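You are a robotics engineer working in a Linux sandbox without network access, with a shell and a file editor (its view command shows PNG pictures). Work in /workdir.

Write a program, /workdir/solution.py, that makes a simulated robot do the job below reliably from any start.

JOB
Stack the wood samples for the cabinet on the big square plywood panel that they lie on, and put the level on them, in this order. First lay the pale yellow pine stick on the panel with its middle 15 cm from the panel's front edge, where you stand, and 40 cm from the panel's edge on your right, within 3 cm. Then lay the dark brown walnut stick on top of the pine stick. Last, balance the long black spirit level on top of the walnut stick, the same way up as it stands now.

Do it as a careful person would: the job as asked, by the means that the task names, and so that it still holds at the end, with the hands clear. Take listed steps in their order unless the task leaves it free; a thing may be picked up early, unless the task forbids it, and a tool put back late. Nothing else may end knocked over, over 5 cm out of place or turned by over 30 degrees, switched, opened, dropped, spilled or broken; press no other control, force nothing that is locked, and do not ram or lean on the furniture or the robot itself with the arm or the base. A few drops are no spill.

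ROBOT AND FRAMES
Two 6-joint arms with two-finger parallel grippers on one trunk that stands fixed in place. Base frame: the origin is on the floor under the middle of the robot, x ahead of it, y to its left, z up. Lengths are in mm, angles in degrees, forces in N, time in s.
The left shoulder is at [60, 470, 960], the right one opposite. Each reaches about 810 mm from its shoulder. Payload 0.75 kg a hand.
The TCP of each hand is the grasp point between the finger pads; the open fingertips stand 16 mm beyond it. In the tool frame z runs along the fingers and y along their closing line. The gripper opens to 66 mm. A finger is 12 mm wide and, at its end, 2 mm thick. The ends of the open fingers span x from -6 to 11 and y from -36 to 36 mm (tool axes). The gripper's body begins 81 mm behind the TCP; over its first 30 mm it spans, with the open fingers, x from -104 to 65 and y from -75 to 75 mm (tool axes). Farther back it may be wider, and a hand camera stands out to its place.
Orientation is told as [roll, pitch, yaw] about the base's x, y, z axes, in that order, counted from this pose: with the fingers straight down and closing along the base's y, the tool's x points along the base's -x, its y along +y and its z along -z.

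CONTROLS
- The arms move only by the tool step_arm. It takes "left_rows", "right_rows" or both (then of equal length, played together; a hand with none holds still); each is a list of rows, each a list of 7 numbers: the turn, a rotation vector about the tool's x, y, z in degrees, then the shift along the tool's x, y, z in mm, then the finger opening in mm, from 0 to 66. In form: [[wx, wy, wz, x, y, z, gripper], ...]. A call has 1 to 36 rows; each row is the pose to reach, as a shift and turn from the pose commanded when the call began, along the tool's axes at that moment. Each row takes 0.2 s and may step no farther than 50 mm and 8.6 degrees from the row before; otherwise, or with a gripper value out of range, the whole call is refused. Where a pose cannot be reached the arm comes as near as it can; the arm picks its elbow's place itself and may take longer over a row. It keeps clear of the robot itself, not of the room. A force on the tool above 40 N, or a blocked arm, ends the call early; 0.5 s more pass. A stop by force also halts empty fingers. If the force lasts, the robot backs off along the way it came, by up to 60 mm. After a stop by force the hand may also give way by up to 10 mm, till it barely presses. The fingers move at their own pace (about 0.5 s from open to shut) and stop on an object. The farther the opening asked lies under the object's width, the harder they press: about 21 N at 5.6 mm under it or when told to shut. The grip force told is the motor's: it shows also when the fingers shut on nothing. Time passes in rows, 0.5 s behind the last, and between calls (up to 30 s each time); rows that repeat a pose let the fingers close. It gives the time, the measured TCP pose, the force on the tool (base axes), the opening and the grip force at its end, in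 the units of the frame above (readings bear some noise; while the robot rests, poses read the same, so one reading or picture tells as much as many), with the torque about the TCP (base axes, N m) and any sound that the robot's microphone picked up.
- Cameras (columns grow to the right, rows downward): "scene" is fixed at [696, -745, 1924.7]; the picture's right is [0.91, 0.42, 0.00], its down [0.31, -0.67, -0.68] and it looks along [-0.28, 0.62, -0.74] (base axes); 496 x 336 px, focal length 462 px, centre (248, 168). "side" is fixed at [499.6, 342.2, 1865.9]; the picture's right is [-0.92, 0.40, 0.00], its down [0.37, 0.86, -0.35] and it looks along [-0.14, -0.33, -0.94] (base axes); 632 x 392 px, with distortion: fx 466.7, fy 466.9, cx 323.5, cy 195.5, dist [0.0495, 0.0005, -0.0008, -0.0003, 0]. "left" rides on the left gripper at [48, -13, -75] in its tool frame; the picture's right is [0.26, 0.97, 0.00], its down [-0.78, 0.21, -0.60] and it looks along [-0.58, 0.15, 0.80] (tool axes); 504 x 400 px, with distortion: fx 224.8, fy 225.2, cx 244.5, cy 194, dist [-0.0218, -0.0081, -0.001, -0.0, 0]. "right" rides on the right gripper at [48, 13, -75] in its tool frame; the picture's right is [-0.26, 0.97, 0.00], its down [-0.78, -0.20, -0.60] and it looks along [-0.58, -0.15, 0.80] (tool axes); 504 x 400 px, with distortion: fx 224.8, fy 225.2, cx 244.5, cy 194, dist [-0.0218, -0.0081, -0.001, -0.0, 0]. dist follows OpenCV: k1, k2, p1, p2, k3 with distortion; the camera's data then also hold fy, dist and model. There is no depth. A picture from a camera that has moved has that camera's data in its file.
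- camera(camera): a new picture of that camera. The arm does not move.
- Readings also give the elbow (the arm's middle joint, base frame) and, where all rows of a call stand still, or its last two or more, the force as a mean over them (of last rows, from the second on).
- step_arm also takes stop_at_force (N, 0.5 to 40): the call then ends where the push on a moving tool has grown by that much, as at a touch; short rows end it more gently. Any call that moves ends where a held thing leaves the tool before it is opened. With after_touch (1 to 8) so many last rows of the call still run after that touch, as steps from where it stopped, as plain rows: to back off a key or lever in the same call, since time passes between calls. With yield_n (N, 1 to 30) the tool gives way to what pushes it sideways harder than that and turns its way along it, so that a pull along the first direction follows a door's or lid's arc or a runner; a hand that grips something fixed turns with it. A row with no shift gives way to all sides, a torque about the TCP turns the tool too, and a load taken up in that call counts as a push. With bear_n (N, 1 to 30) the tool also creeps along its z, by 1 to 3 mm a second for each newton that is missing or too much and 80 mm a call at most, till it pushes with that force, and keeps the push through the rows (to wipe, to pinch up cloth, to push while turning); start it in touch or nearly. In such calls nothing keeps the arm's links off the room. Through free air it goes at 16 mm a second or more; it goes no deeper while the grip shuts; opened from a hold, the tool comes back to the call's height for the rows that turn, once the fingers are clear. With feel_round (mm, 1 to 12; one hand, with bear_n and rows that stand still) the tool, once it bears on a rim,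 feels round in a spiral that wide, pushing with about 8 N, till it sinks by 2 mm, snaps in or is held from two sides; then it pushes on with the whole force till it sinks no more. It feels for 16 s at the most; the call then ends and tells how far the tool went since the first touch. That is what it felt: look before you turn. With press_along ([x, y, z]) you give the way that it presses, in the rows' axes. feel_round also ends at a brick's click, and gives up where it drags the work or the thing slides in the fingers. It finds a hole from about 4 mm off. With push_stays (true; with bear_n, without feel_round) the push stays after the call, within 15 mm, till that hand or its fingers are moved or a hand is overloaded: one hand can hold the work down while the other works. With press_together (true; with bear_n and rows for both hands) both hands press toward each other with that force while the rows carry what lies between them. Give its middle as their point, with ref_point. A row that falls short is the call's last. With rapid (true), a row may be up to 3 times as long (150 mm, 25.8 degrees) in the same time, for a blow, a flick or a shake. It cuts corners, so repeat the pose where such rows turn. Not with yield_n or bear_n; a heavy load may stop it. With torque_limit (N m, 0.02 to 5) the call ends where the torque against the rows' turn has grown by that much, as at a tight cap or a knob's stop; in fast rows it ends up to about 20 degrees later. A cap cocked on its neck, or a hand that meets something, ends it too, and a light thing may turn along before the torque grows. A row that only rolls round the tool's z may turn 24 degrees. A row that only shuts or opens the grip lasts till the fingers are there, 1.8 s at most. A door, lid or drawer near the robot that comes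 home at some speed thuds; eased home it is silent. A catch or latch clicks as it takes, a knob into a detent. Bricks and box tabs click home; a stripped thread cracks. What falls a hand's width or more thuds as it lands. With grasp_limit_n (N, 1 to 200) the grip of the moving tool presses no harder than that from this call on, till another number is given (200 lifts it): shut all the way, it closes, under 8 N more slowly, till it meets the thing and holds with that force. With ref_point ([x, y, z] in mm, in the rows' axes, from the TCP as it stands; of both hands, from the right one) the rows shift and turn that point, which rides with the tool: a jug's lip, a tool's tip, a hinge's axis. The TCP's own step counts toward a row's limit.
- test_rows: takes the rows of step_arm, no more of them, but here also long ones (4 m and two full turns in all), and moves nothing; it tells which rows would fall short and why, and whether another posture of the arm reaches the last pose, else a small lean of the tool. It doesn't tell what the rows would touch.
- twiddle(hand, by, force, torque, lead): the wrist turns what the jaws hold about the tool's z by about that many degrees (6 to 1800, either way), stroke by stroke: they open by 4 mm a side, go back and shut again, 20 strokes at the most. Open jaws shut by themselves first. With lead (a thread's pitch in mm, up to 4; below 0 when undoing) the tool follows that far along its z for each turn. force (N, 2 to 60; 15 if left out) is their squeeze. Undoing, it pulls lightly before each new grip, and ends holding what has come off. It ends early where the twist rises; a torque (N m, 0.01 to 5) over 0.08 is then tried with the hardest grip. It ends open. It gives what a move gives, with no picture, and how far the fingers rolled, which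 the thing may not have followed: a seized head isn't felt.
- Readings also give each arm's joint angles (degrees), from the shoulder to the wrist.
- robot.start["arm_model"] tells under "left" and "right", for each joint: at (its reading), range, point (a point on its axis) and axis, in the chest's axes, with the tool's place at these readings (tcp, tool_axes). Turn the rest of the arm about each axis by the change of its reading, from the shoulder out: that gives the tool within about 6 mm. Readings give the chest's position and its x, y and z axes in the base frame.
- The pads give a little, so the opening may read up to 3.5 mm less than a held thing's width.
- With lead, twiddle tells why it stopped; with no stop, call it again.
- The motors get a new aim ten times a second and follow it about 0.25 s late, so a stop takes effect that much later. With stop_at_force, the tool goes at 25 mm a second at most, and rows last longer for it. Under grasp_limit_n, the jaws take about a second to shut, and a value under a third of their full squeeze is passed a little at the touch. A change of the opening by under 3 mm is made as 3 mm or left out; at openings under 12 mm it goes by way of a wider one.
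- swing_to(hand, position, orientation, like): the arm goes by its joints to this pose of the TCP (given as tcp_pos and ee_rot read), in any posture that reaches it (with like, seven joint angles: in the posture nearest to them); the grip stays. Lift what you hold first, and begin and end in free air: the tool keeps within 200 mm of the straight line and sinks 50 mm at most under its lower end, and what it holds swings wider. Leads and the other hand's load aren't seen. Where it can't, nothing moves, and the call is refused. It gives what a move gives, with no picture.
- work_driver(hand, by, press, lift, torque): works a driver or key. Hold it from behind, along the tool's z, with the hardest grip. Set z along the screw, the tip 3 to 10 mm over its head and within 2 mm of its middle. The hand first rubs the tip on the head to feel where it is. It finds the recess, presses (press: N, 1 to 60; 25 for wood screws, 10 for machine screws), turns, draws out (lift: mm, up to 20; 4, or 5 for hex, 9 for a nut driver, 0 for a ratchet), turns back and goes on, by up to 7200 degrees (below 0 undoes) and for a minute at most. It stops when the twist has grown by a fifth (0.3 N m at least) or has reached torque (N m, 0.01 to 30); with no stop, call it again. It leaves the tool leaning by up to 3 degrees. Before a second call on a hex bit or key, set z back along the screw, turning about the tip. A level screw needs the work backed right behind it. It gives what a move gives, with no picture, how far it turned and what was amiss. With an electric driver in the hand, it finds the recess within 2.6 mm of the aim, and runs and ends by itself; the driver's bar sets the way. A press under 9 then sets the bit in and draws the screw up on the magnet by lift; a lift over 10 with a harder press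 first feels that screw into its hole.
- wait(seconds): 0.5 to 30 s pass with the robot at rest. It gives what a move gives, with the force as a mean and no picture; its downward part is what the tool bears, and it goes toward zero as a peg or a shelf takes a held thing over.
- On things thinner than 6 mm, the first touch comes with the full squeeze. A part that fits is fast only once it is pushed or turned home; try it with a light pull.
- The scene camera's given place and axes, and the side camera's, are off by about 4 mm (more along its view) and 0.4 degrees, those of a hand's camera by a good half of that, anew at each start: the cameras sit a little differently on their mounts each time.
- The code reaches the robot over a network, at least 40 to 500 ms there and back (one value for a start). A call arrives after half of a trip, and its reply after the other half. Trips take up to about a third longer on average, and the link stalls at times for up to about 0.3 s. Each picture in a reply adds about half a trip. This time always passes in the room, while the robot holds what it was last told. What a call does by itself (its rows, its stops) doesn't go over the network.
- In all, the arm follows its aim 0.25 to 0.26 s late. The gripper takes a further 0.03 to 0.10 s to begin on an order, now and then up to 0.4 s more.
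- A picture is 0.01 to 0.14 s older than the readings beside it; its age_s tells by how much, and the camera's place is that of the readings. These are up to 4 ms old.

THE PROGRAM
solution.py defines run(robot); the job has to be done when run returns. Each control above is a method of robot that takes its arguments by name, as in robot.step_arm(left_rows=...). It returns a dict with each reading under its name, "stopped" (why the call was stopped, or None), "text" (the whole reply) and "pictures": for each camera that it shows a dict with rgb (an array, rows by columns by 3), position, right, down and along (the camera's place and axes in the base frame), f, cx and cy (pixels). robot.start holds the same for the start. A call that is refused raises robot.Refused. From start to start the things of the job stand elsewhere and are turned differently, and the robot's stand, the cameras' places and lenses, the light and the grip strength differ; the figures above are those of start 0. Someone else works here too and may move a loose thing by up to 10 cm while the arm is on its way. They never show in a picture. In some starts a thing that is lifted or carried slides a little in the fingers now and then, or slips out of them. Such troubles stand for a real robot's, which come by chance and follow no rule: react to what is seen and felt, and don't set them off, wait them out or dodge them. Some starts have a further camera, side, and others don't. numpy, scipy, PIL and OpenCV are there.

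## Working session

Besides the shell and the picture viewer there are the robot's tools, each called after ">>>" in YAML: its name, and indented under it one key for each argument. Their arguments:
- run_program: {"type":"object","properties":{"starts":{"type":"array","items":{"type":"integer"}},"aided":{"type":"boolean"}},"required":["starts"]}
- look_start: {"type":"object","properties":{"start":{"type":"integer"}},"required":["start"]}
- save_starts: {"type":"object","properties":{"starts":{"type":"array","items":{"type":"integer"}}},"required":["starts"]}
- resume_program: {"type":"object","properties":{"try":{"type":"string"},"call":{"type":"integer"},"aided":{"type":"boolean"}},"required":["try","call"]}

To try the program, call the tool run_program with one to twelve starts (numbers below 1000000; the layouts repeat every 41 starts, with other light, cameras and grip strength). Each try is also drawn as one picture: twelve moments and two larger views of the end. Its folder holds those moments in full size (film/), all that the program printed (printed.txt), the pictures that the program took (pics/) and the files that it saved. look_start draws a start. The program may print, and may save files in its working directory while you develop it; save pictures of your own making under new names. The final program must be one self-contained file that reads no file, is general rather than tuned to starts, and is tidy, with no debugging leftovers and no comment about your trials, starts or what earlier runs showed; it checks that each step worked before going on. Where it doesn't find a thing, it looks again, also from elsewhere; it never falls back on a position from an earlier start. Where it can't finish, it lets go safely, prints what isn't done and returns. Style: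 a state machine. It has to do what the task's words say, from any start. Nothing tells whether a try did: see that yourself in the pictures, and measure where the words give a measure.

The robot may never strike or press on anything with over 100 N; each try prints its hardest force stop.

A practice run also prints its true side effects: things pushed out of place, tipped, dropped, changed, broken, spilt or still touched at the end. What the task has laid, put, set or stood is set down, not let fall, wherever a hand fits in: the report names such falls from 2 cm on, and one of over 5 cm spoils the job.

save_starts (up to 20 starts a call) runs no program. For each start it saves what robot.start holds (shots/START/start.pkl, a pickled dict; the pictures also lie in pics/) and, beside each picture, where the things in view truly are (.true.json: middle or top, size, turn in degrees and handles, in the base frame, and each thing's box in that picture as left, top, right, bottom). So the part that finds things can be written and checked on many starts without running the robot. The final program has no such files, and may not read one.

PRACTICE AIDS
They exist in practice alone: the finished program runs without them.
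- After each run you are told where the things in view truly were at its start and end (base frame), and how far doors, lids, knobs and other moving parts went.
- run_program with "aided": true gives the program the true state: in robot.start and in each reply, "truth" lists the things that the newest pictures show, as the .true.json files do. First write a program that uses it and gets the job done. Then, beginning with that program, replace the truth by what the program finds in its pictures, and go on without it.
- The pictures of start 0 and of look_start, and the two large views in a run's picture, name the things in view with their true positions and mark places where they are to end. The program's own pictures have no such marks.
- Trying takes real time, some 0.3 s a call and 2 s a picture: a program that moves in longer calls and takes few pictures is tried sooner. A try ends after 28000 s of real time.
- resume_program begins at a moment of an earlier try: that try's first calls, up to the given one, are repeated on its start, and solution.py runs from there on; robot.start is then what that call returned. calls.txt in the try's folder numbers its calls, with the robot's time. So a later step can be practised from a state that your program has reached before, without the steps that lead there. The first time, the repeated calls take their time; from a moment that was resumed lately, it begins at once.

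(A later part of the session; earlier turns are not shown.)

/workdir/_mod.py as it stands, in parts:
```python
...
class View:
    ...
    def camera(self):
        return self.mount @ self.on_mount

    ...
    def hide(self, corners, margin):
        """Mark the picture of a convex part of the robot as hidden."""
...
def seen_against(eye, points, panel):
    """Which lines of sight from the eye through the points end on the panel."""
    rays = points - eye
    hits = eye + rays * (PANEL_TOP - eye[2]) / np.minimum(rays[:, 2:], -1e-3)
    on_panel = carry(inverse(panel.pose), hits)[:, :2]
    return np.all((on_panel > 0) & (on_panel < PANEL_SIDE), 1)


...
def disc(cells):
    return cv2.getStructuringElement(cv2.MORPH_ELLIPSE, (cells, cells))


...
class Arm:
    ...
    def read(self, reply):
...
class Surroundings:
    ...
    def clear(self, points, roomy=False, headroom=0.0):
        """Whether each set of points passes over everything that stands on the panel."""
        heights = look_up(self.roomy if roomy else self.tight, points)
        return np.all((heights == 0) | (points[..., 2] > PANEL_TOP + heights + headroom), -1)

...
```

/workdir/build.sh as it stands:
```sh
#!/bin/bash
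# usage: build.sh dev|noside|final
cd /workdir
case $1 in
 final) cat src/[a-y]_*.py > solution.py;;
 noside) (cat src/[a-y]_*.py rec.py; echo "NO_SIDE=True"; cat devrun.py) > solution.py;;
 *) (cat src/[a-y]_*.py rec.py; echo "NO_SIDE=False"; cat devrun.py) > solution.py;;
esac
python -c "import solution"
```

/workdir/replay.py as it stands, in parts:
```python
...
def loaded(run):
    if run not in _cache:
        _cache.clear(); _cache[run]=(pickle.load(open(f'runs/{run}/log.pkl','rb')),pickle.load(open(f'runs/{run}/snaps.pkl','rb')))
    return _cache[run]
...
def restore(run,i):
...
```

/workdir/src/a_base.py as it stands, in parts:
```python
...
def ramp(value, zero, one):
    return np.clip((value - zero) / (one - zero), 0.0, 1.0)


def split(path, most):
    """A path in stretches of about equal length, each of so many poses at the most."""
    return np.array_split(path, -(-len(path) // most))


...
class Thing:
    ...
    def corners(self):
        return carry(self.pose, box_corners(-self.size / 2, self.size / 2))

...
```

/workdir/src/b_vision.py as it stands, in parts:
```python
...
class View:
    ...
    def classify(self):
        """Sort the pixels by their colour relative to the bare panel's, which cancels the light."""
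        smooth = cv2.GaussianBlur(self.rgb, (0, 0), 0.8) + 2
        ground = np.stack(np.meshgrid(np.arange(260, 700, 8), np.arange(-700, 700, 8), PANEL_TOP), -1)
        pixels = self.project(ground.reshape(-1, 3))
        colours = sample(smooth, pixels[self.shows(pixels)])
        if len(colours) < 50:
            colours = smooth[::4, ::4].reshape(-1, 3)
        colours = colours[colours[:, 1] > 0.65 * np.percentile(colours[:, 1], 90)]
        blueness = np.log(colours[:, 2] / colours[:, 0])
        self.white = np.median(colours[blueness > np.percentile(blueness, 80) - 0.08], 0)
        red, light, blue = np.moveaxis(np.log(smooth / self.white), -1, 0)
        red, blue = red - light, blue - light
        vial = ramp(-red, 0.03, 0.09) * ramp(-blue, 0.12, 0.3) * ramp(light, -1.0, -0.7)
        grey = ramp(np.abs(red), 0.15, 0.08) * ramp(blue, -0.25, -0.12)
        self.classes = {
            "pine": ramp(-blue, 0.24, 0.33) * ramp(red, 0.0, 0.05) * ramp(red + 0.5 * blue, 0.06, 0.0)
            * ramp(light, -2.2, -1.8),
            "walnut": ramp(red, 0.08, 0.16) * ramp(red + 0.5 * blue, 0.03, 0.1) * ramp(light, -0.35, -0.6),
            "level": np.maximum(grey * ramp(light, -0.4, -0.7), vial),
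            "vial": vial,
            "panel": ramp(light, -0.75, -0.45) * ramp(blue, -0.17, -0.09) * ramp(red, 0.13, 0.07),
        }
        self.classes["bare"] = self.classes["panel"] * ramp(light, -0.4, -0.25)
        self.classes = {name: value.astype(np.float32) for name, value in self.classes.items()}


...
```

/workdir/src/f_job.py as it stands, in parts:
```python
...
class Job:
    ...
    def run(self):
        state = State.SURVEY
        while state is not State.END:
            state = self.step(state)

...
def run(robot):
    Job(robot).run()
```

```bash
cd /workdir && export OMP_NUM_THREADS=1 && cp v/d_world_old.py src/d_world.py && cat > t16.py <<'EOF'
"""colour of the level against that of its shadow"""
from bench import *
def one(run):
    cv2.setNumThreads(1); L={}
    def hook(i,w,T): pass
    log,snaps=loaded(run); out=[]
    idx=[i for i,s in enumerate(snaps) if s[0]=='look' and s[2][1]=='level' and s[4]['arms'][s[2][0]]['held']]
    if not idx: return ''
    for i in idx[-1:]:
        w,go,T,name=restore(run,i); go()
        for v in w.views:
            if v.name=='left' or v.name=='right': nm='hand'
            else: nm=v.name
            sm=cv2.GaussianBlur(v.rgb,(0,0),0.8)+2; r,l,b=np.moveaxis(np.log(sm/v.white),-1,0); r=r-l;b=b-l
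            keep=v.clear.copy(); v.hide(w.things['level'].corners(),0); lev=(v.clear==0)&(keep>0); 
            for t in w.things.values(): v.hide(t.corners(),3)
            yy,xx=np.mgrid[:keep.shape[0],:keep.shape[1]]
            rays=np.dstack([(xx-v.centre[0])/v.focal[0],(yy-v.centre[1])/v.focal[1],np.ones(xx.shape)])@v.camera[:3,:3].T
            onp=seen_against(v.camera[:3,3],(v.camera[:3,3]+100*rays).reshape(-1,3),w.panel).reshape(keep.shape)
            onp=cv2.erode(onp.astype(np.uint8),disc(9))>0
            near=cv2.dilate(lev.astype(np.uint8),disc(61))>0
            sh=(v.clear>0)&onp&near&(l<-0.5)
            lev=(cv2.erode(lev.astype(np.uint8),disc(5))>0)&(v.classes['vial']<0.1)
            f=lambda m:'n%5d l %s b-r %s'%(m.sum(),np.percentile(l[m],[5,50,95]).round(2),np.percentile((b-r)[m],[5,50,95]).round(2)) if m.sum()>10 else ' '*56
            np.set_printoptions(precision=2,floatmode='fixed',sign=' ')
            out.append(f'{run[4:]:8s}{nm:6s} LEV {f(lev)}  SH {f(sh)}')
    return '\n'.join(out)
if __name__=='__main__':
    runs=[os.path.basename(d) for p in sys.argv[1].split(',') for d in sorted(glob.glob(f'runs/{p}*'))]
    with Pool(2) as p: res='\n'.join(p.map(one,runs,1)).split('\n')
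    for k in ('scene','side','hand'): print('\n'.join(l for l in res if k in l))
EOF
python t16.py 010,011,012
```

```text
start10 scene  LEV n  954 l [-2.26 -1.22 -0.99] b-r [-0.15 -0.01  0.07]  SH n 1543 l [-1.17 -0.88 -0.54] b-r [-0.04 -0.02  0.01]
start11 scene  LEV n  966 l [-2.61 -1.27 -1.01] b-r [-0.10 -0.00  0.08]  SH n 1750 l [-1.58 -0.83 -0.54] b-r [-0.07 -0.03  0.27]
start12 scene  LEV n 2493 l [-1.92 -1.78 -1.11] b-r [-0.07  0.02  0.08]  SH n  986 l [-1.61 -0.70 -0.54] b-r [-0.09 -0.00  0.05]
start13 scene  LEV n 2652 l [-1.92 -1.75 -1.12] b-r [-0.10  0.01  0.07]  SH n   85 l [-0.63 -0.52 -0.50] b-r [-0.03 -0.01  0.02]
start14 scene  LEV n  825 l [-2.41 -1.23 -1.05] b-r [-0.06  0.01  0.09]  SH n 1106 l [-1.60 -0.68 -0.53] b-r [-0.07 -0.02  0.37]
start15 scene  LEV n  984 l [-1.86 -1.34 -1.06] b-r [-0.14 -0.04  0.04]  SH n  450 l [-1.04 -0.76 -0.52] b-r [-0.06 -0.03 -0.01]
start17 scene  LEV n 1825 l [-2.06 -1.72 -1.07] b-r [-0.09 -0.00  0.06]  SH n  148 l [-1.86 -1.29 -0.53] b-r [-0.17 -0.02  0.58]
start6  scene  LEV n 1316 l [-1.92 -1.56 -0.97] b-r [-0.10 -0.00  0.06]  SH n   59 l [-0.86 -0.66 -0.53] b-r [-0.09 -0.03 -0.01]
start7  scene  LEV n 1337 l [-2.51 -2.07 -1.12] b-r [-0.07  0.04  0.12]  SH n  213 l [-0.95 -0.70 -0.53] b-r [-0.33 -0.04 -0.00]
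start8  scene  LEV n  755 l [-1.68 -1.14 -0.99] b-r [-0.02  0.04  0.10]  SH n  667 l [-1.13 -0.83 -0.52] b-r [-0.08 -0.03 -0.00]
start9  scene  LEV n 5981 l [-1.93 -1.76 -1.07] b-r [-0.01  0.06  0.11]  SH n 1657 l [-0.87 -0.78 -0.56] b-r [-0.00  0.02  0.04]
start18 scene  LEV n 1478 l [-1.76 -1.61 -0.79] b-r [-0.24  0.01  0.06]  SH n  126 l [-0.71 -0.62 -0.51] b-r [-0.03 -0.01  0.02]
start19 scene  LEV n  934 l [-2.04 -1.21 -1.05] b-r [-0.05  0.03  0.11]  SH n 1111 l [-1.15 -0.78 -0.51] b-r [-0.08 -0.03 -0.00]
start20 scene  LEV n 1676 l [-1.91 -1.30 -0.97] b-r [-0.05  0.02  0.07]  SH n 1039 l [-1.18 -0.79 -0.51] b-r [-0.07 -0.04 -0.01]
start22 scene  LEV n 1262 l [-1.82 -1.15 -0.95] b-r [-0.02  0.02  0.11]  SH n   63 l [-0.72 -0.58 -0.51] b-r [-0.04 -0.02  0.00]
start23 scene  LEV n 1801 l [-1.79 -1.52 -0.91] b-r [-0.04  0.01  0.09]  SH                                                         
start24 scene  LEV n 1576 l [-2.39 -1.93 -1.00] b-r [-0.15 -0.00  0.09]  SH n  679 l [-0.84 -0.67 -0.51] b-r [-0.64 -0.22 -0.01]
start25 scene  LEV n 1900 l [-2.09 -1.73 -1.04] b-r [-0.07 -0.01  0.06]  SH n   84 l [-0.68 -0.57 -0.51] b-r [-0.07 -0.04 -0.01]
start26 scene  LEV n  755 l [-1.76 -1.42 -0.90] b-r [-0.12 -0.04  0.05]  SH                                                         
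start27 scene  LEV n 1194 l [-2.16 -1.12 -0.97] b-r [ 0.03  0.06  0.15]  SH n 2109 l [-1.55 -1.02 -0.56] b-r [-0.08 -0.05  0.31]
start28 scene  LEV n  693 l [-1.78 -1.12 -0.96] b-r [-0.07  0.01  0.09]  SH n  522 l [-0.96 -0.77 -0.52] b-r [-0.07 -0.04 -0.01]
start29 scene  LEV n 1913 l [-1.50 -1.17 -0.91] b-r [-0.06  0.00  0.06]  SH                                                         
start10 side   LEV n  875 l [-1.24 -1.11 -0.91] b-r [-0.05  0.02  0.06]  SH n  158 l [-0.87 -0.71 -0.52] b-r [-0.03 -0.01  0.02]
start11 side   LEV n  991 l [-1.32 -1.14 -0.94] b-r [-0.03  0.02  0.06]  SH n  750 l [-1.12 -0.92 -0.55] b-r [-0.05 -0.03 -0.01]
start12 side   LEV n  841 l [-1.28 -1.13 -1.04] b-r [-0.02  0.03  0.06]  SH n 1367 l [-1.75 -0.87 -0.57] b-r [-0.10 -0.01  0.09]
start13 side   LEV n 1296 l [-1.09 -0.95 -0.81] b-r [-0.00  0.05  0.07]  SH n  878 l [-1.20 -0.61 -0.51] b-r [-0.06 -0.02  0.00]
start14 side   LEV n  601 l [-1.24 -1.09 -1.00] b-r [ 0.05  0.07  0.14]  SH n  817 l [-1.58 -0.81 -0.55] b-r [-0.03 -0.01  0.07]
start15 side   LEV n  903 l [-1.27 -0.67 -0.54] b-r [-0.10  0.05  0.09]  SH n  230 l [-0.85 -0.67 -0.51] b-r [-0.47 -0.32  0.01]
start17 side   LEV n  912 l [-1.21 -1.04 -0.89] b-r [-0.02  0.04  0.08]  SH                                                         
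start6  side   LEV n 1237 l [-1.61 -1.10 -0.82] b-r [-0.06  0.04  0.08]  SH n   28 l [-0.57 -0.53 -0.50] b-r [-0.18 -0.07 -0.02]
start7  side   LEV n 1602 l [-1.84 -1.29 -0.96] b-r [-0.07  0.02  0.08]  SH n  511 l [-1.06 -0.71 -0.52] b-r [-0.07 -0.03 -0.01]
start8  side   LEV n  901 l [-1.06 -0.76 -0.67] b-r [-0.02  0.07  0.09]  SH n  358 l [-0.77 -0.57 -0.51] b-r [-0.03 -0.02 -0.00]
start9  side   LEV n  916 l [-1.15 -1.04 -0.96] b-r [-0.01  0.03  0.06]  SH n 1547 l [-1.13 -0.95 -0.57] b-r [-0.08 -0.04 -0.02]
start18 side   LEV n 2420 l [-1.52 -0.96 -0.84] b-r [-0.05  0.04  0.07]  SH n 1290 l [-1.32 -1.14 -0.72] b-r [-0.12 -0.10 -0.03]
start19 side   LEV n  561 l [-1.14 -1.02 -0.90] b-r [-0.01  0.04  0.06]  SH n   43 l [-0.61 -0.55 -0.51] b-r [-0.04 -0.03 -0.03]
start20 side   LEV n 1367 l [-1.09 -0.76 -0.69] b-r [ 0.00  0.08  0.10]  SH n  510 l [-1.31 -0.79 -0.51] b-r [-0.07 -0.02  0.00]
start22 side   LEV n  646 l [-1.12 -0.96 -0.87] b-r [-0.04  0.03  0.05]  SH n   18 l [-0.52 -0.51 -0.50] b-r [-0.03 -0.03 -0.02]
start23 side   LEV n  970 l [-1.04 -0.71 -0.58] b-r [-0.00  0.08  0.11]  SH n   60 l [-0.69 -0.56 -0.51] b-r [-0.19 -0.01  0.01]
start24 side   LEV n  789 l [-1.14 -0.98 -0.81] b-r [-0.04  0.03  0.07]  SH                                                         
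start25 side   LEV n  565 l [-1.01 -0.86 -0.69] b-r [ 0.03  0.06  0.10]  SH                                                         
start26 side   LEV n  405 l [-1.53 -0.92 -0.71] b-r [-0.15  0.00  0.05]  SH                                                         
start27 side   LEV n  801 l [-1.23 -1.06 -0.96] b-r [ 0.03  0.06  0.10]  SH n 1670 l [-1.32 -1.02 -0.54] b-r [-0.13 -0.08 -0.02]
start28 side   LEV n  633 l [-1.15 -1.01 -0.91] b-r [-0.02  0.04  0.09]  SH                                                         
start29 side   LEV n  970 l [-1.19 -1.01 -0.87] b-r [-0.03  0.05  0.08]  SH                                                         
start0  hand   LEV n33249 l [-3.22 -2.90 -0.77] b-r [-0.36 -0.19  0.09]  SH n 2836 l [-2.97 -2.75 -0.53] b-r [-0.40 -0.24  0.04]
start1  hand   LEV n29021 l [-2.74 -2.01 -1.20] b-r [ 0.01  0.12  0.27]  SH n 3902 l [-1.60 -1.43 -0.78] b-r [-0.09  0.13  0.20]
start2  hand   LEV n31627 l [-4.25 -3.06 -0.64] b-r [-0.13  0.01  0.20]  SH n 3747 l [-3.39 -3.19 -0.90] b-r [-0.58 -0.02  0.12]
start3  hand   LEV n 9849 l [-2.91 -2.27 -1.09] b-r [-0.15 -0.06  0.02]  SH n 3691 l [-3.53 -1.98 -1.40] b-r [-0.16 -0.08  0.01]
start4  hand   LEV n 8672 l [-2.71 -1.75 -1.03] b-r [-0.09  0.04  0.09]  SH n 3638 l [-2.69 -1.83 -0.78] b-r [-0.07  0.01  0.13]
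start5  hand   LEV n32536 l [-4.48 -2.44 -1.02] b-r [-0.10  0.01  0.19]  SH n 5609 l [-4.47 -1.55 -0.70] b-r [-0.24  0.11  0.18]
start10 hand   LEV n18072 l [-3.11 -2.57 -1.01] b-r [-0.12 -0.02  0.07]  SH n 5408 l [-2.99 -2.32 -1.02] b-r [-0.08 -0.01  0.08]
start11 hand   LEV n29841 l [-4.35 -2.45 -1.48] b-r [-0.09  0.04  0.25]  SH n 5576 l [-4.31 -1.81 -0.65] b-r [-0.51  0.09  0.23]
start12 hand   LEV n 9350 l [-2.49 -2.15 -0.92] b-r [-0.07  0.03  0.09]  SH n 4209 l [-2.66 -2.19 -0.83] b-r [-0.08 -0.01  0.07]
start13 hand   LEV n13621 l [-2.23 -1.40 -1.05] b-r [-0.02  0.07  0.12]  SH n 3546 l [-2.44 -1.21 -0.54] b-r [-0.10 -0.01  0.08]
start14 hand   LEV n28406 l [-2.64 -2.12 -1.06] b-r [-0.07  0.03  0.12]  SH n 3722 l [-1.94 -1.65 -0.67] b-r [-0.05  0.06  0.12]
start15 hand   LEV n14469 l [-3.19 -2.18 -0.63] b-r [-0.26  0.03  0.16]  SH n 4454 l [-3.60 -2.84 -0.71] b-r [-0.31 -0.02  0.16]
start17 hand   LEV n15461 l [-1.90 -1.43 -0.80] b-r [-0.00  0.09  0.15]  SH n 3306 l [-2.11 -1.09 -0.58] b-r [-0.33 -0.02  0.09]
start6  hand   LEV n 9196 l [-2.85 -1.49 -0.37] b-r [-0.01  0.14  0.20]  SH n 1978 l [-3.14 -2.97 -2.11] b-r [-0.07  0.05  0.15]
start7  hand   LEV n13373 l [-3.29 -2.53 -0.56] b-r [-0.24  0.04  0.16]  SH n 4429 l [-3.54 -2.74 -0.61] b-r [-0.30 -0.03  0.15]
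start8  hand   LEV n26271 l [-3.78 -3.42 -1.17] b-r [-0.22  0.01  0.18]  SH n 6173 l [-3.69 -3.16 -0.63] b-r [-0.16 -0.01  0.17]
start9  hand   LEV n28270 l [-2.73 -2.18 -1.08] b-r [-0.16 -0.01  0.08]  SH n 4359 l [-1.87 -1.52 -0.88] b-r [-0.08  0.07  0.11]
start18 hand   LEV n 9584 l [-3.01 -2.39 -1.16] b-r [-0.17 -0.07  0.04]  SH n 4442 l [-3.28 -2.41 -1.00] b-r [-0.14 -0.06  0.02]
start19 hand   LEV n16018 l [-3.00 -2.16 -1.08] b-r [-0.07  0.05  0.13]  SH n 6030 l [-3.04 -2.17 -0.62] b-r [-0.08 -0.00  0.13]
start20 hand   LEV n 9226 l [-3.14 -1.66 -0.88] b-r [-0.10  0.07  0.13]  SH n 4292 l [-3.27 -1.89 -0.56] b-r [-0.12  0.03  0.13]
start22 hand   LEV n15223 l [-2.62 -1.82 -1.12] b-r [-0.11  0.03  0.09]  SH n 5970 l [-3.17 -1.64 -0.87] b-r [-0.14 -0.06  0.07]
start23 hand   LEV n14713 l [-2.55 -1.99 -0.60] b-r [-0.14  0.06  0.13]  SH n 4645 l [-2.55 -1.91 -0.55] b-r [-0.13 -0.04  0.08]
start24 hand   LEV n17029 l [-2.73 -2.30 -0.65] b-r [-0.19 -0.05  0.21]  SH n 4729 l [-2.71 -1.53 -0.55] b-r [-0.21 -0.07 -0.01]
start25 hand   LEV n24091 l [-3.52 -2.68 -0.58] b-r [-0.26  0.02  0.15]  SH n 1821 l [-3.67 -3.21 -0.67] b-r [-0.50 -0.11  0.13]
start26 hand   LEV n22238 l [-2.80 -1.78 -0.69] b-r [-0.23  0.02  0.17]  SH n 2174 l [-1.02 -0.77 -0.52] b-r [-0.61 -0.02  0.00]
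start27 hand   LEV n22779 l [-2.98 -1.65 -1.20] b-r [-0.13  0.04  0.11]  SH n 2673 l [-1.52 -1.24 -0.77] b-r [-0.13 -0.07  0.12]
start28 hand   LEV n15355 l [-3.25 -2.56 -1.05] b-r [-0.15  0.05  0.15]  SH n 5844 l [-3.43 -2.33 -0.59] b-r [-0.12 -0.01  0.17]
start29 hand   LEV n 8923 l [-2.68 -1.49 -0.59] b-r [-0.12  0.08  0.14]  SH n 2861 l [-3.01 -1.69 -0.53] b-r [-0.21 -0.04  0.10]
```

```bash
cd /workdir && export OMP_NUM_THREADS=1 && time python bench.py 010,011,012 > v/b_old.txt; cat v/b_old.txt
```

```text
BIG 010_start4 7 H pine [ 1.5  5.1  4.8 -0.9  1.6]
FLAG 010_start5 19 H ['walnut']
BIG 011_start9 3 H pine [ 2.2 -0.   2.5 -0.3  2.5]
BIG 012_start18 27 H level [-1.8  2.3 -4.9 -1.5  3. ]
BIG 012_start18 28 H level [ -1.8   2.1 -10.1  -1.8  -1. ]
BIG 012_start18 29 H level [ -1.6   1.7 -10.4  -1.3  -4.5]
BIG 012_start18 30 H level [ -1.1   2.4 -11.3  -1.4  -4.7]
BIG 012_start22 3 H pine [ 4.  -1.   3.4 -2.1  3.3]
BIG 012_start28 14 H walnut [ 3.   1.7  6.9 -0.3 -0.3]
S pine 215 rms [0.6 1.  0.1 0.4 0. ] max [1.9 4.7 0.5 1.3 0.1] mean z 0.0
S walnut 215 rms [0.5 0.9 0.4 0.4 0. ] max [1.8 4.6 0.8 1.2 0.1] mean z 0.3
S level 215 rms [0.6 0.5 0.4 0.3 0. ] max [1.5 1.8 1.1 0.7 0.1] mean z 0.2
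A pine 39 rms [0.6 0.7 0.  0.3 0. ] max [1.1 1.3 0.  0.6 0. ] mean z -0.0
A walnut 45 rms [1.  0.9 0.3 0.4 0. ] max [2.7 2.  0.7 1.  0. ] mean z 0.3
A level 67 rms [0.7 0.5 0.1 0.3 0. ] max [2.  1.5 0.3 0.6 0.1] mean z 0.0
B pine 39 rms [1.1 0.6 0.  0.4 0. ] max [3.9 1.8 0.  0.8 0. ] mean z -0.0
B walnut 45 rms [1.6 1.1 0.3 0.5 0. ] max [4.7 2.8 0.7 1.  0. ] mean z 0.3
B level 66 rms [0.9 0.7 0.1 0.4 0. ] max [2.5 2.4 0.3 0.9 0.1] mean z 0.0
H pine 84 rms [1.5 1.4 1.9 0.7 0.9] max [4.  5.1 5.4 2.1 3.3] mean z 0.8
H walnut 97 rms [0.8 1.1 1.6 0.5 0.7] max [3.  3.6 6.9 1.8 2. ] mean z 0.3
H level 93 rms [1.1 1.  2.5 0.5 0.9] max [ 4.   3.  11.3  1.8  4.7] mean z 0.4
mean time {'S': np.float64(1.08), 'A': np.float64(0.65), 'B': np.float64(0.28), 'H': np.float64(0.67)}
real	4m41.819s
user	9m6.150s
sys	0m4.797s
```

```bash
cd /workdir && export OMP_NUM_THREADS=1 && cp src/b_vision.py v/b_vision_old.py && python - <<'EOF'
p='src/b_vision.py'; s=open(p).read()
s=s.replace('''            "level": np.maximum(grey * ramp(light, -0.4, -0.7), vial),
''','''            "level": np.maximum(grey * ramp(light, -0.3, -0.5) * ramp(4 * (blue - red) - light, 0.55, 0.9), vial),
''')
open(p,'w').write(s)
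EOF
time python bench.py 010,011,012 > v/b_new.txt; cat v/b_new.txt
```

```text
S pine 215 rms [0.6 1.  0.1 0.3 0. ] max [2.2 4.5 0.5 1.  0.1] mean z 0.0
S walnut 215 rms [0.5 0.9 0.4 0.4 0. ] max [1.7 4.6 0.8 1.6 0.1] mean z 0.3
S level 215 rms [0.6 0.6 0.4 0.3 0. ] max [1.5 1.9 1.1 0.7 0.1] mean z 0.2
A pine 39 rms [0.6 0.7 0.  0.3 0. ] max [1.4 1.6 0.1 0.6 0. ] mean z -0.0
A walnut 45 rms [1.  0.9 0.3 0.4 0. ] max [2.6 1.9 0.7 1.  0. ] mean z 0.3
A level 67 rms [0.7 0.5 0.1 0.3 0. ] max [2.  1.5 0.3 0.6 0.1] mean z 0.0
B pine 39 rms [1.  0.7 0.  0.4 0. ] max [3.5 2.3 0.  0.8 0. ] mean z -0.0
B walnut 45 rms [1.4 1.1 0.3 0.5 0. ] max [4.2 2.2 0.7 1.  0. ] mean z 0.3
B level 66 rms [1.  0.8 0.1 0.4 0. ] max [2.7 2.5 0.3 0.9 0.1] mean z 0.0
H pine 84 rms [1.5 1.3 1.8 0.7 0.8] max [3.7 4.2 5.5 2.3 2.5] mean z 0.6
H walnut 97 rms [0.8 1.  1.4 0.4 0.7] max [2.9 2.8 4.  1.9 1.9] mean z 0.4
H level 93 rms [1.  0.9 1.6 0.4 0.5] max [4.  2.4 5.4 1.9 1.8] mean z 0.8
mean time {'S': np.float64(1.04), 'A': np.float64(0.62), 'B': np.float64(0.27), 'H': np.float64(0.65)}
real	4m35.229s
user	8m47.387s
sys	0m4.516s
```

```bash
cd /workdir && export OMP_NUM_THREADS=1 && ./build.sh noside && time python bench.py 010,011,012 scene > v/b_scene.txt; cat v/b_scene.txt | cut -c1-150 | tail -70
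```

```text
BIG 010_start0 19 H level [-8.2  7.1 -7.6  2.4 -3.8]
BIG 010_start0 20 H level [-8.1  6.5 -7.2  2.1  2.4]
BIG 010_start1 6 H pine [-0.4  2.7  2.3  1.2  2.6]
BIG 011_start15 3 S level [-3.   5.1  0.   0.1  0. ]
BIG 011_start15 6 S level [-4.4  5.2  0.   0.1  0. ]
BIG 011_start15 12 S level [-5.3  5.9  0.   0.1  0. ]
BIG 011_start15 18 S level [-5.7  7.   0.   0.1  0. ]
BIG 011_start15 19 A level [-5.8  6.8  0.   0.1  0. ]
BIG 011_start15 20 B level [-6.4  7.2  0.   0.5  0. ]
BIG 011_start15 21 H level [-8.9  8.   1.8  0.   0.6]
BIG 011_start16 13 H pine [-4.2 -0.7  5.7 -0.1 -0. ]
BIG 011_start7 6 S level [0.1 5.4 0.  0.9 0. ]
BIG 011_start7 9 S walnut [0.5 5.  0.5 1.1 0. ]
BIG 011_start7 14 S level [0.1 5.6 0.  0.9 0. ]
BIG 011_start7 14 S walnut [1.  6.  0.5 1.2 0. ]
BIG 011_start7 15 A walnut [1.  6.  0.5 1.1 0. ]
BIG 011_start7 16 B walnut [1.3 6.1 0.5 1.  0. ]
BIG 011_start7 17 H walnut [0.1 7.2 1.6 0.5 0. ]
BIG 011_start7 20 S level [0.2 5.5 0.  0.9 0. ]
BIG 011_start7 21 A level [0.2 5.3 0.  1.  0. ]
BIG 011_start7 22 B level [0.1 5.2 0.  1.  0. ]
BIG 011_start7 23 H level [-2.   5.3  1.2  0.4  0.3]
BIG 011_start8 19 S pine [4.1 7.3 0.  3.6 0. ]
BIG 011_start8 22 H walnut [4.1 4.2 2.5 0.8 3.1]
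BIG 011_start8 23 H walnut [7.5 1.7 5.8 0.7 2.9]
BIG 011_start8 24 H walnut [6.  0.8 3.8 0.4 3. ]
BIG 012_start18 9 S walnut [ 0.4 -5.3  0.2 -0.4  0. ]
BIG 012_start18 10 A walnut [-0.1 -5.6  0.3 -0.7  0. ]
BIG 012_start18 11 B walnut [-0.9 -6.   0.3 -1.1  0. ]
BIG 012_start18 12 H walnut [-0.8 -5.9  1.1 -1.   0.6]
BIG 012_start20 8 H pine [ 2.2 -0.5  5.8 -1.   1.2]
BIG 012_start24 6 S walnut [ 1.  -5.   0.3 -0.   0. ]
BIG 012_start24 9 S walnut [-0.3 -5.5  0.3  0.1  0. ]
BIG 012_start24 14 H pine [ 2.7  5.4 -2.4  1.2 -0.2]
BIG 012_start24 15 S walnut [ 0.  -6.1  0.2  0.   0. ]
BIG 012_start24 16 A walnut [ 0.  -6.2  0.3  0.1  0. ]
BIG 012_start24 17 B walnut [ 0.1 -6.3  0.3  0.   0. ]
BIG 012_start24 18 H walnut [ 0.7 -6.1  0.1  0.2  0.5]
BIG 012_start24 23 B level [-1.6 -5.  -0.  -0.1  0. ]
BIG 012_start24 24 H level [-0.3 -6.2 -1.8 -1.5  0.1]
S pine 215 rms [1.5 1.6 0.1 0.5 0. ] max [4.1 7.3 0.5 3.6 0. ] mean z 0.0
S walnut 215 rms [1.7 2.  0.4 0.4 0. ] max [4.9 6.1 0.8 1.3 0. ] mean z 0.3
S level 215 rms [1.7 1.7 0.4 0.4 0. ] max [5.7 7.  1.1 1.  0.1] mean z 0.2
A pine 39 rms [1.5 1.5 0.  0.3 0. ] max [4.6 4.  0.  0.7 0. ] mean z -0.0
A walnut 45 rms [1.6 2.3 0.3 0.4 0. ] max [3.6 6.2 0.7 1.1 0. ] mean z 0.3
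A level 67 rms [1.7 1.8 0.  0.4 0. ] max [5.8 6.8 0.1 1.  0.1] mean z 0.0
B pine 39 rms [1.6 1.4 0.  0.4 0. ] max [4.2 3.8 0.  1.  0. ] mean z -0.0
B walnut 45 rms [1.9 2.5 0.3 0.5 0. ] max [5.  6.3 0.7 1.2 0. ] mean z 0.3
B level 66 rms [1.9 1.9 0.  0.4 0. ] max [6.4 7.2 0.1 1.2 0.1] mean z 0.0
H pine 84 rms [2.1 1.8 2.1 0.7 0.9] max [5.5 5.4 5.8 2.  2.6] mean z 0.8
H walnut 97 rms [2.3 2.1 1.8 0.5 0.8] max [7.5 7.2 5.8 1.8 3.1] mean z 0.8
H level 93 rms [2.6 2.1 2.1 0.7 0.8] max [8.9 8.  7.6 2.4 3.8] mean z 0.7
mean time {'S': np.float64(0.79), 'A': np.float64(0.49), 'B': np.float64(0.3), 'H': np.float64(0.52)}
real	3m39.407s
user	7m4.633s
sys	0m3.893s
```

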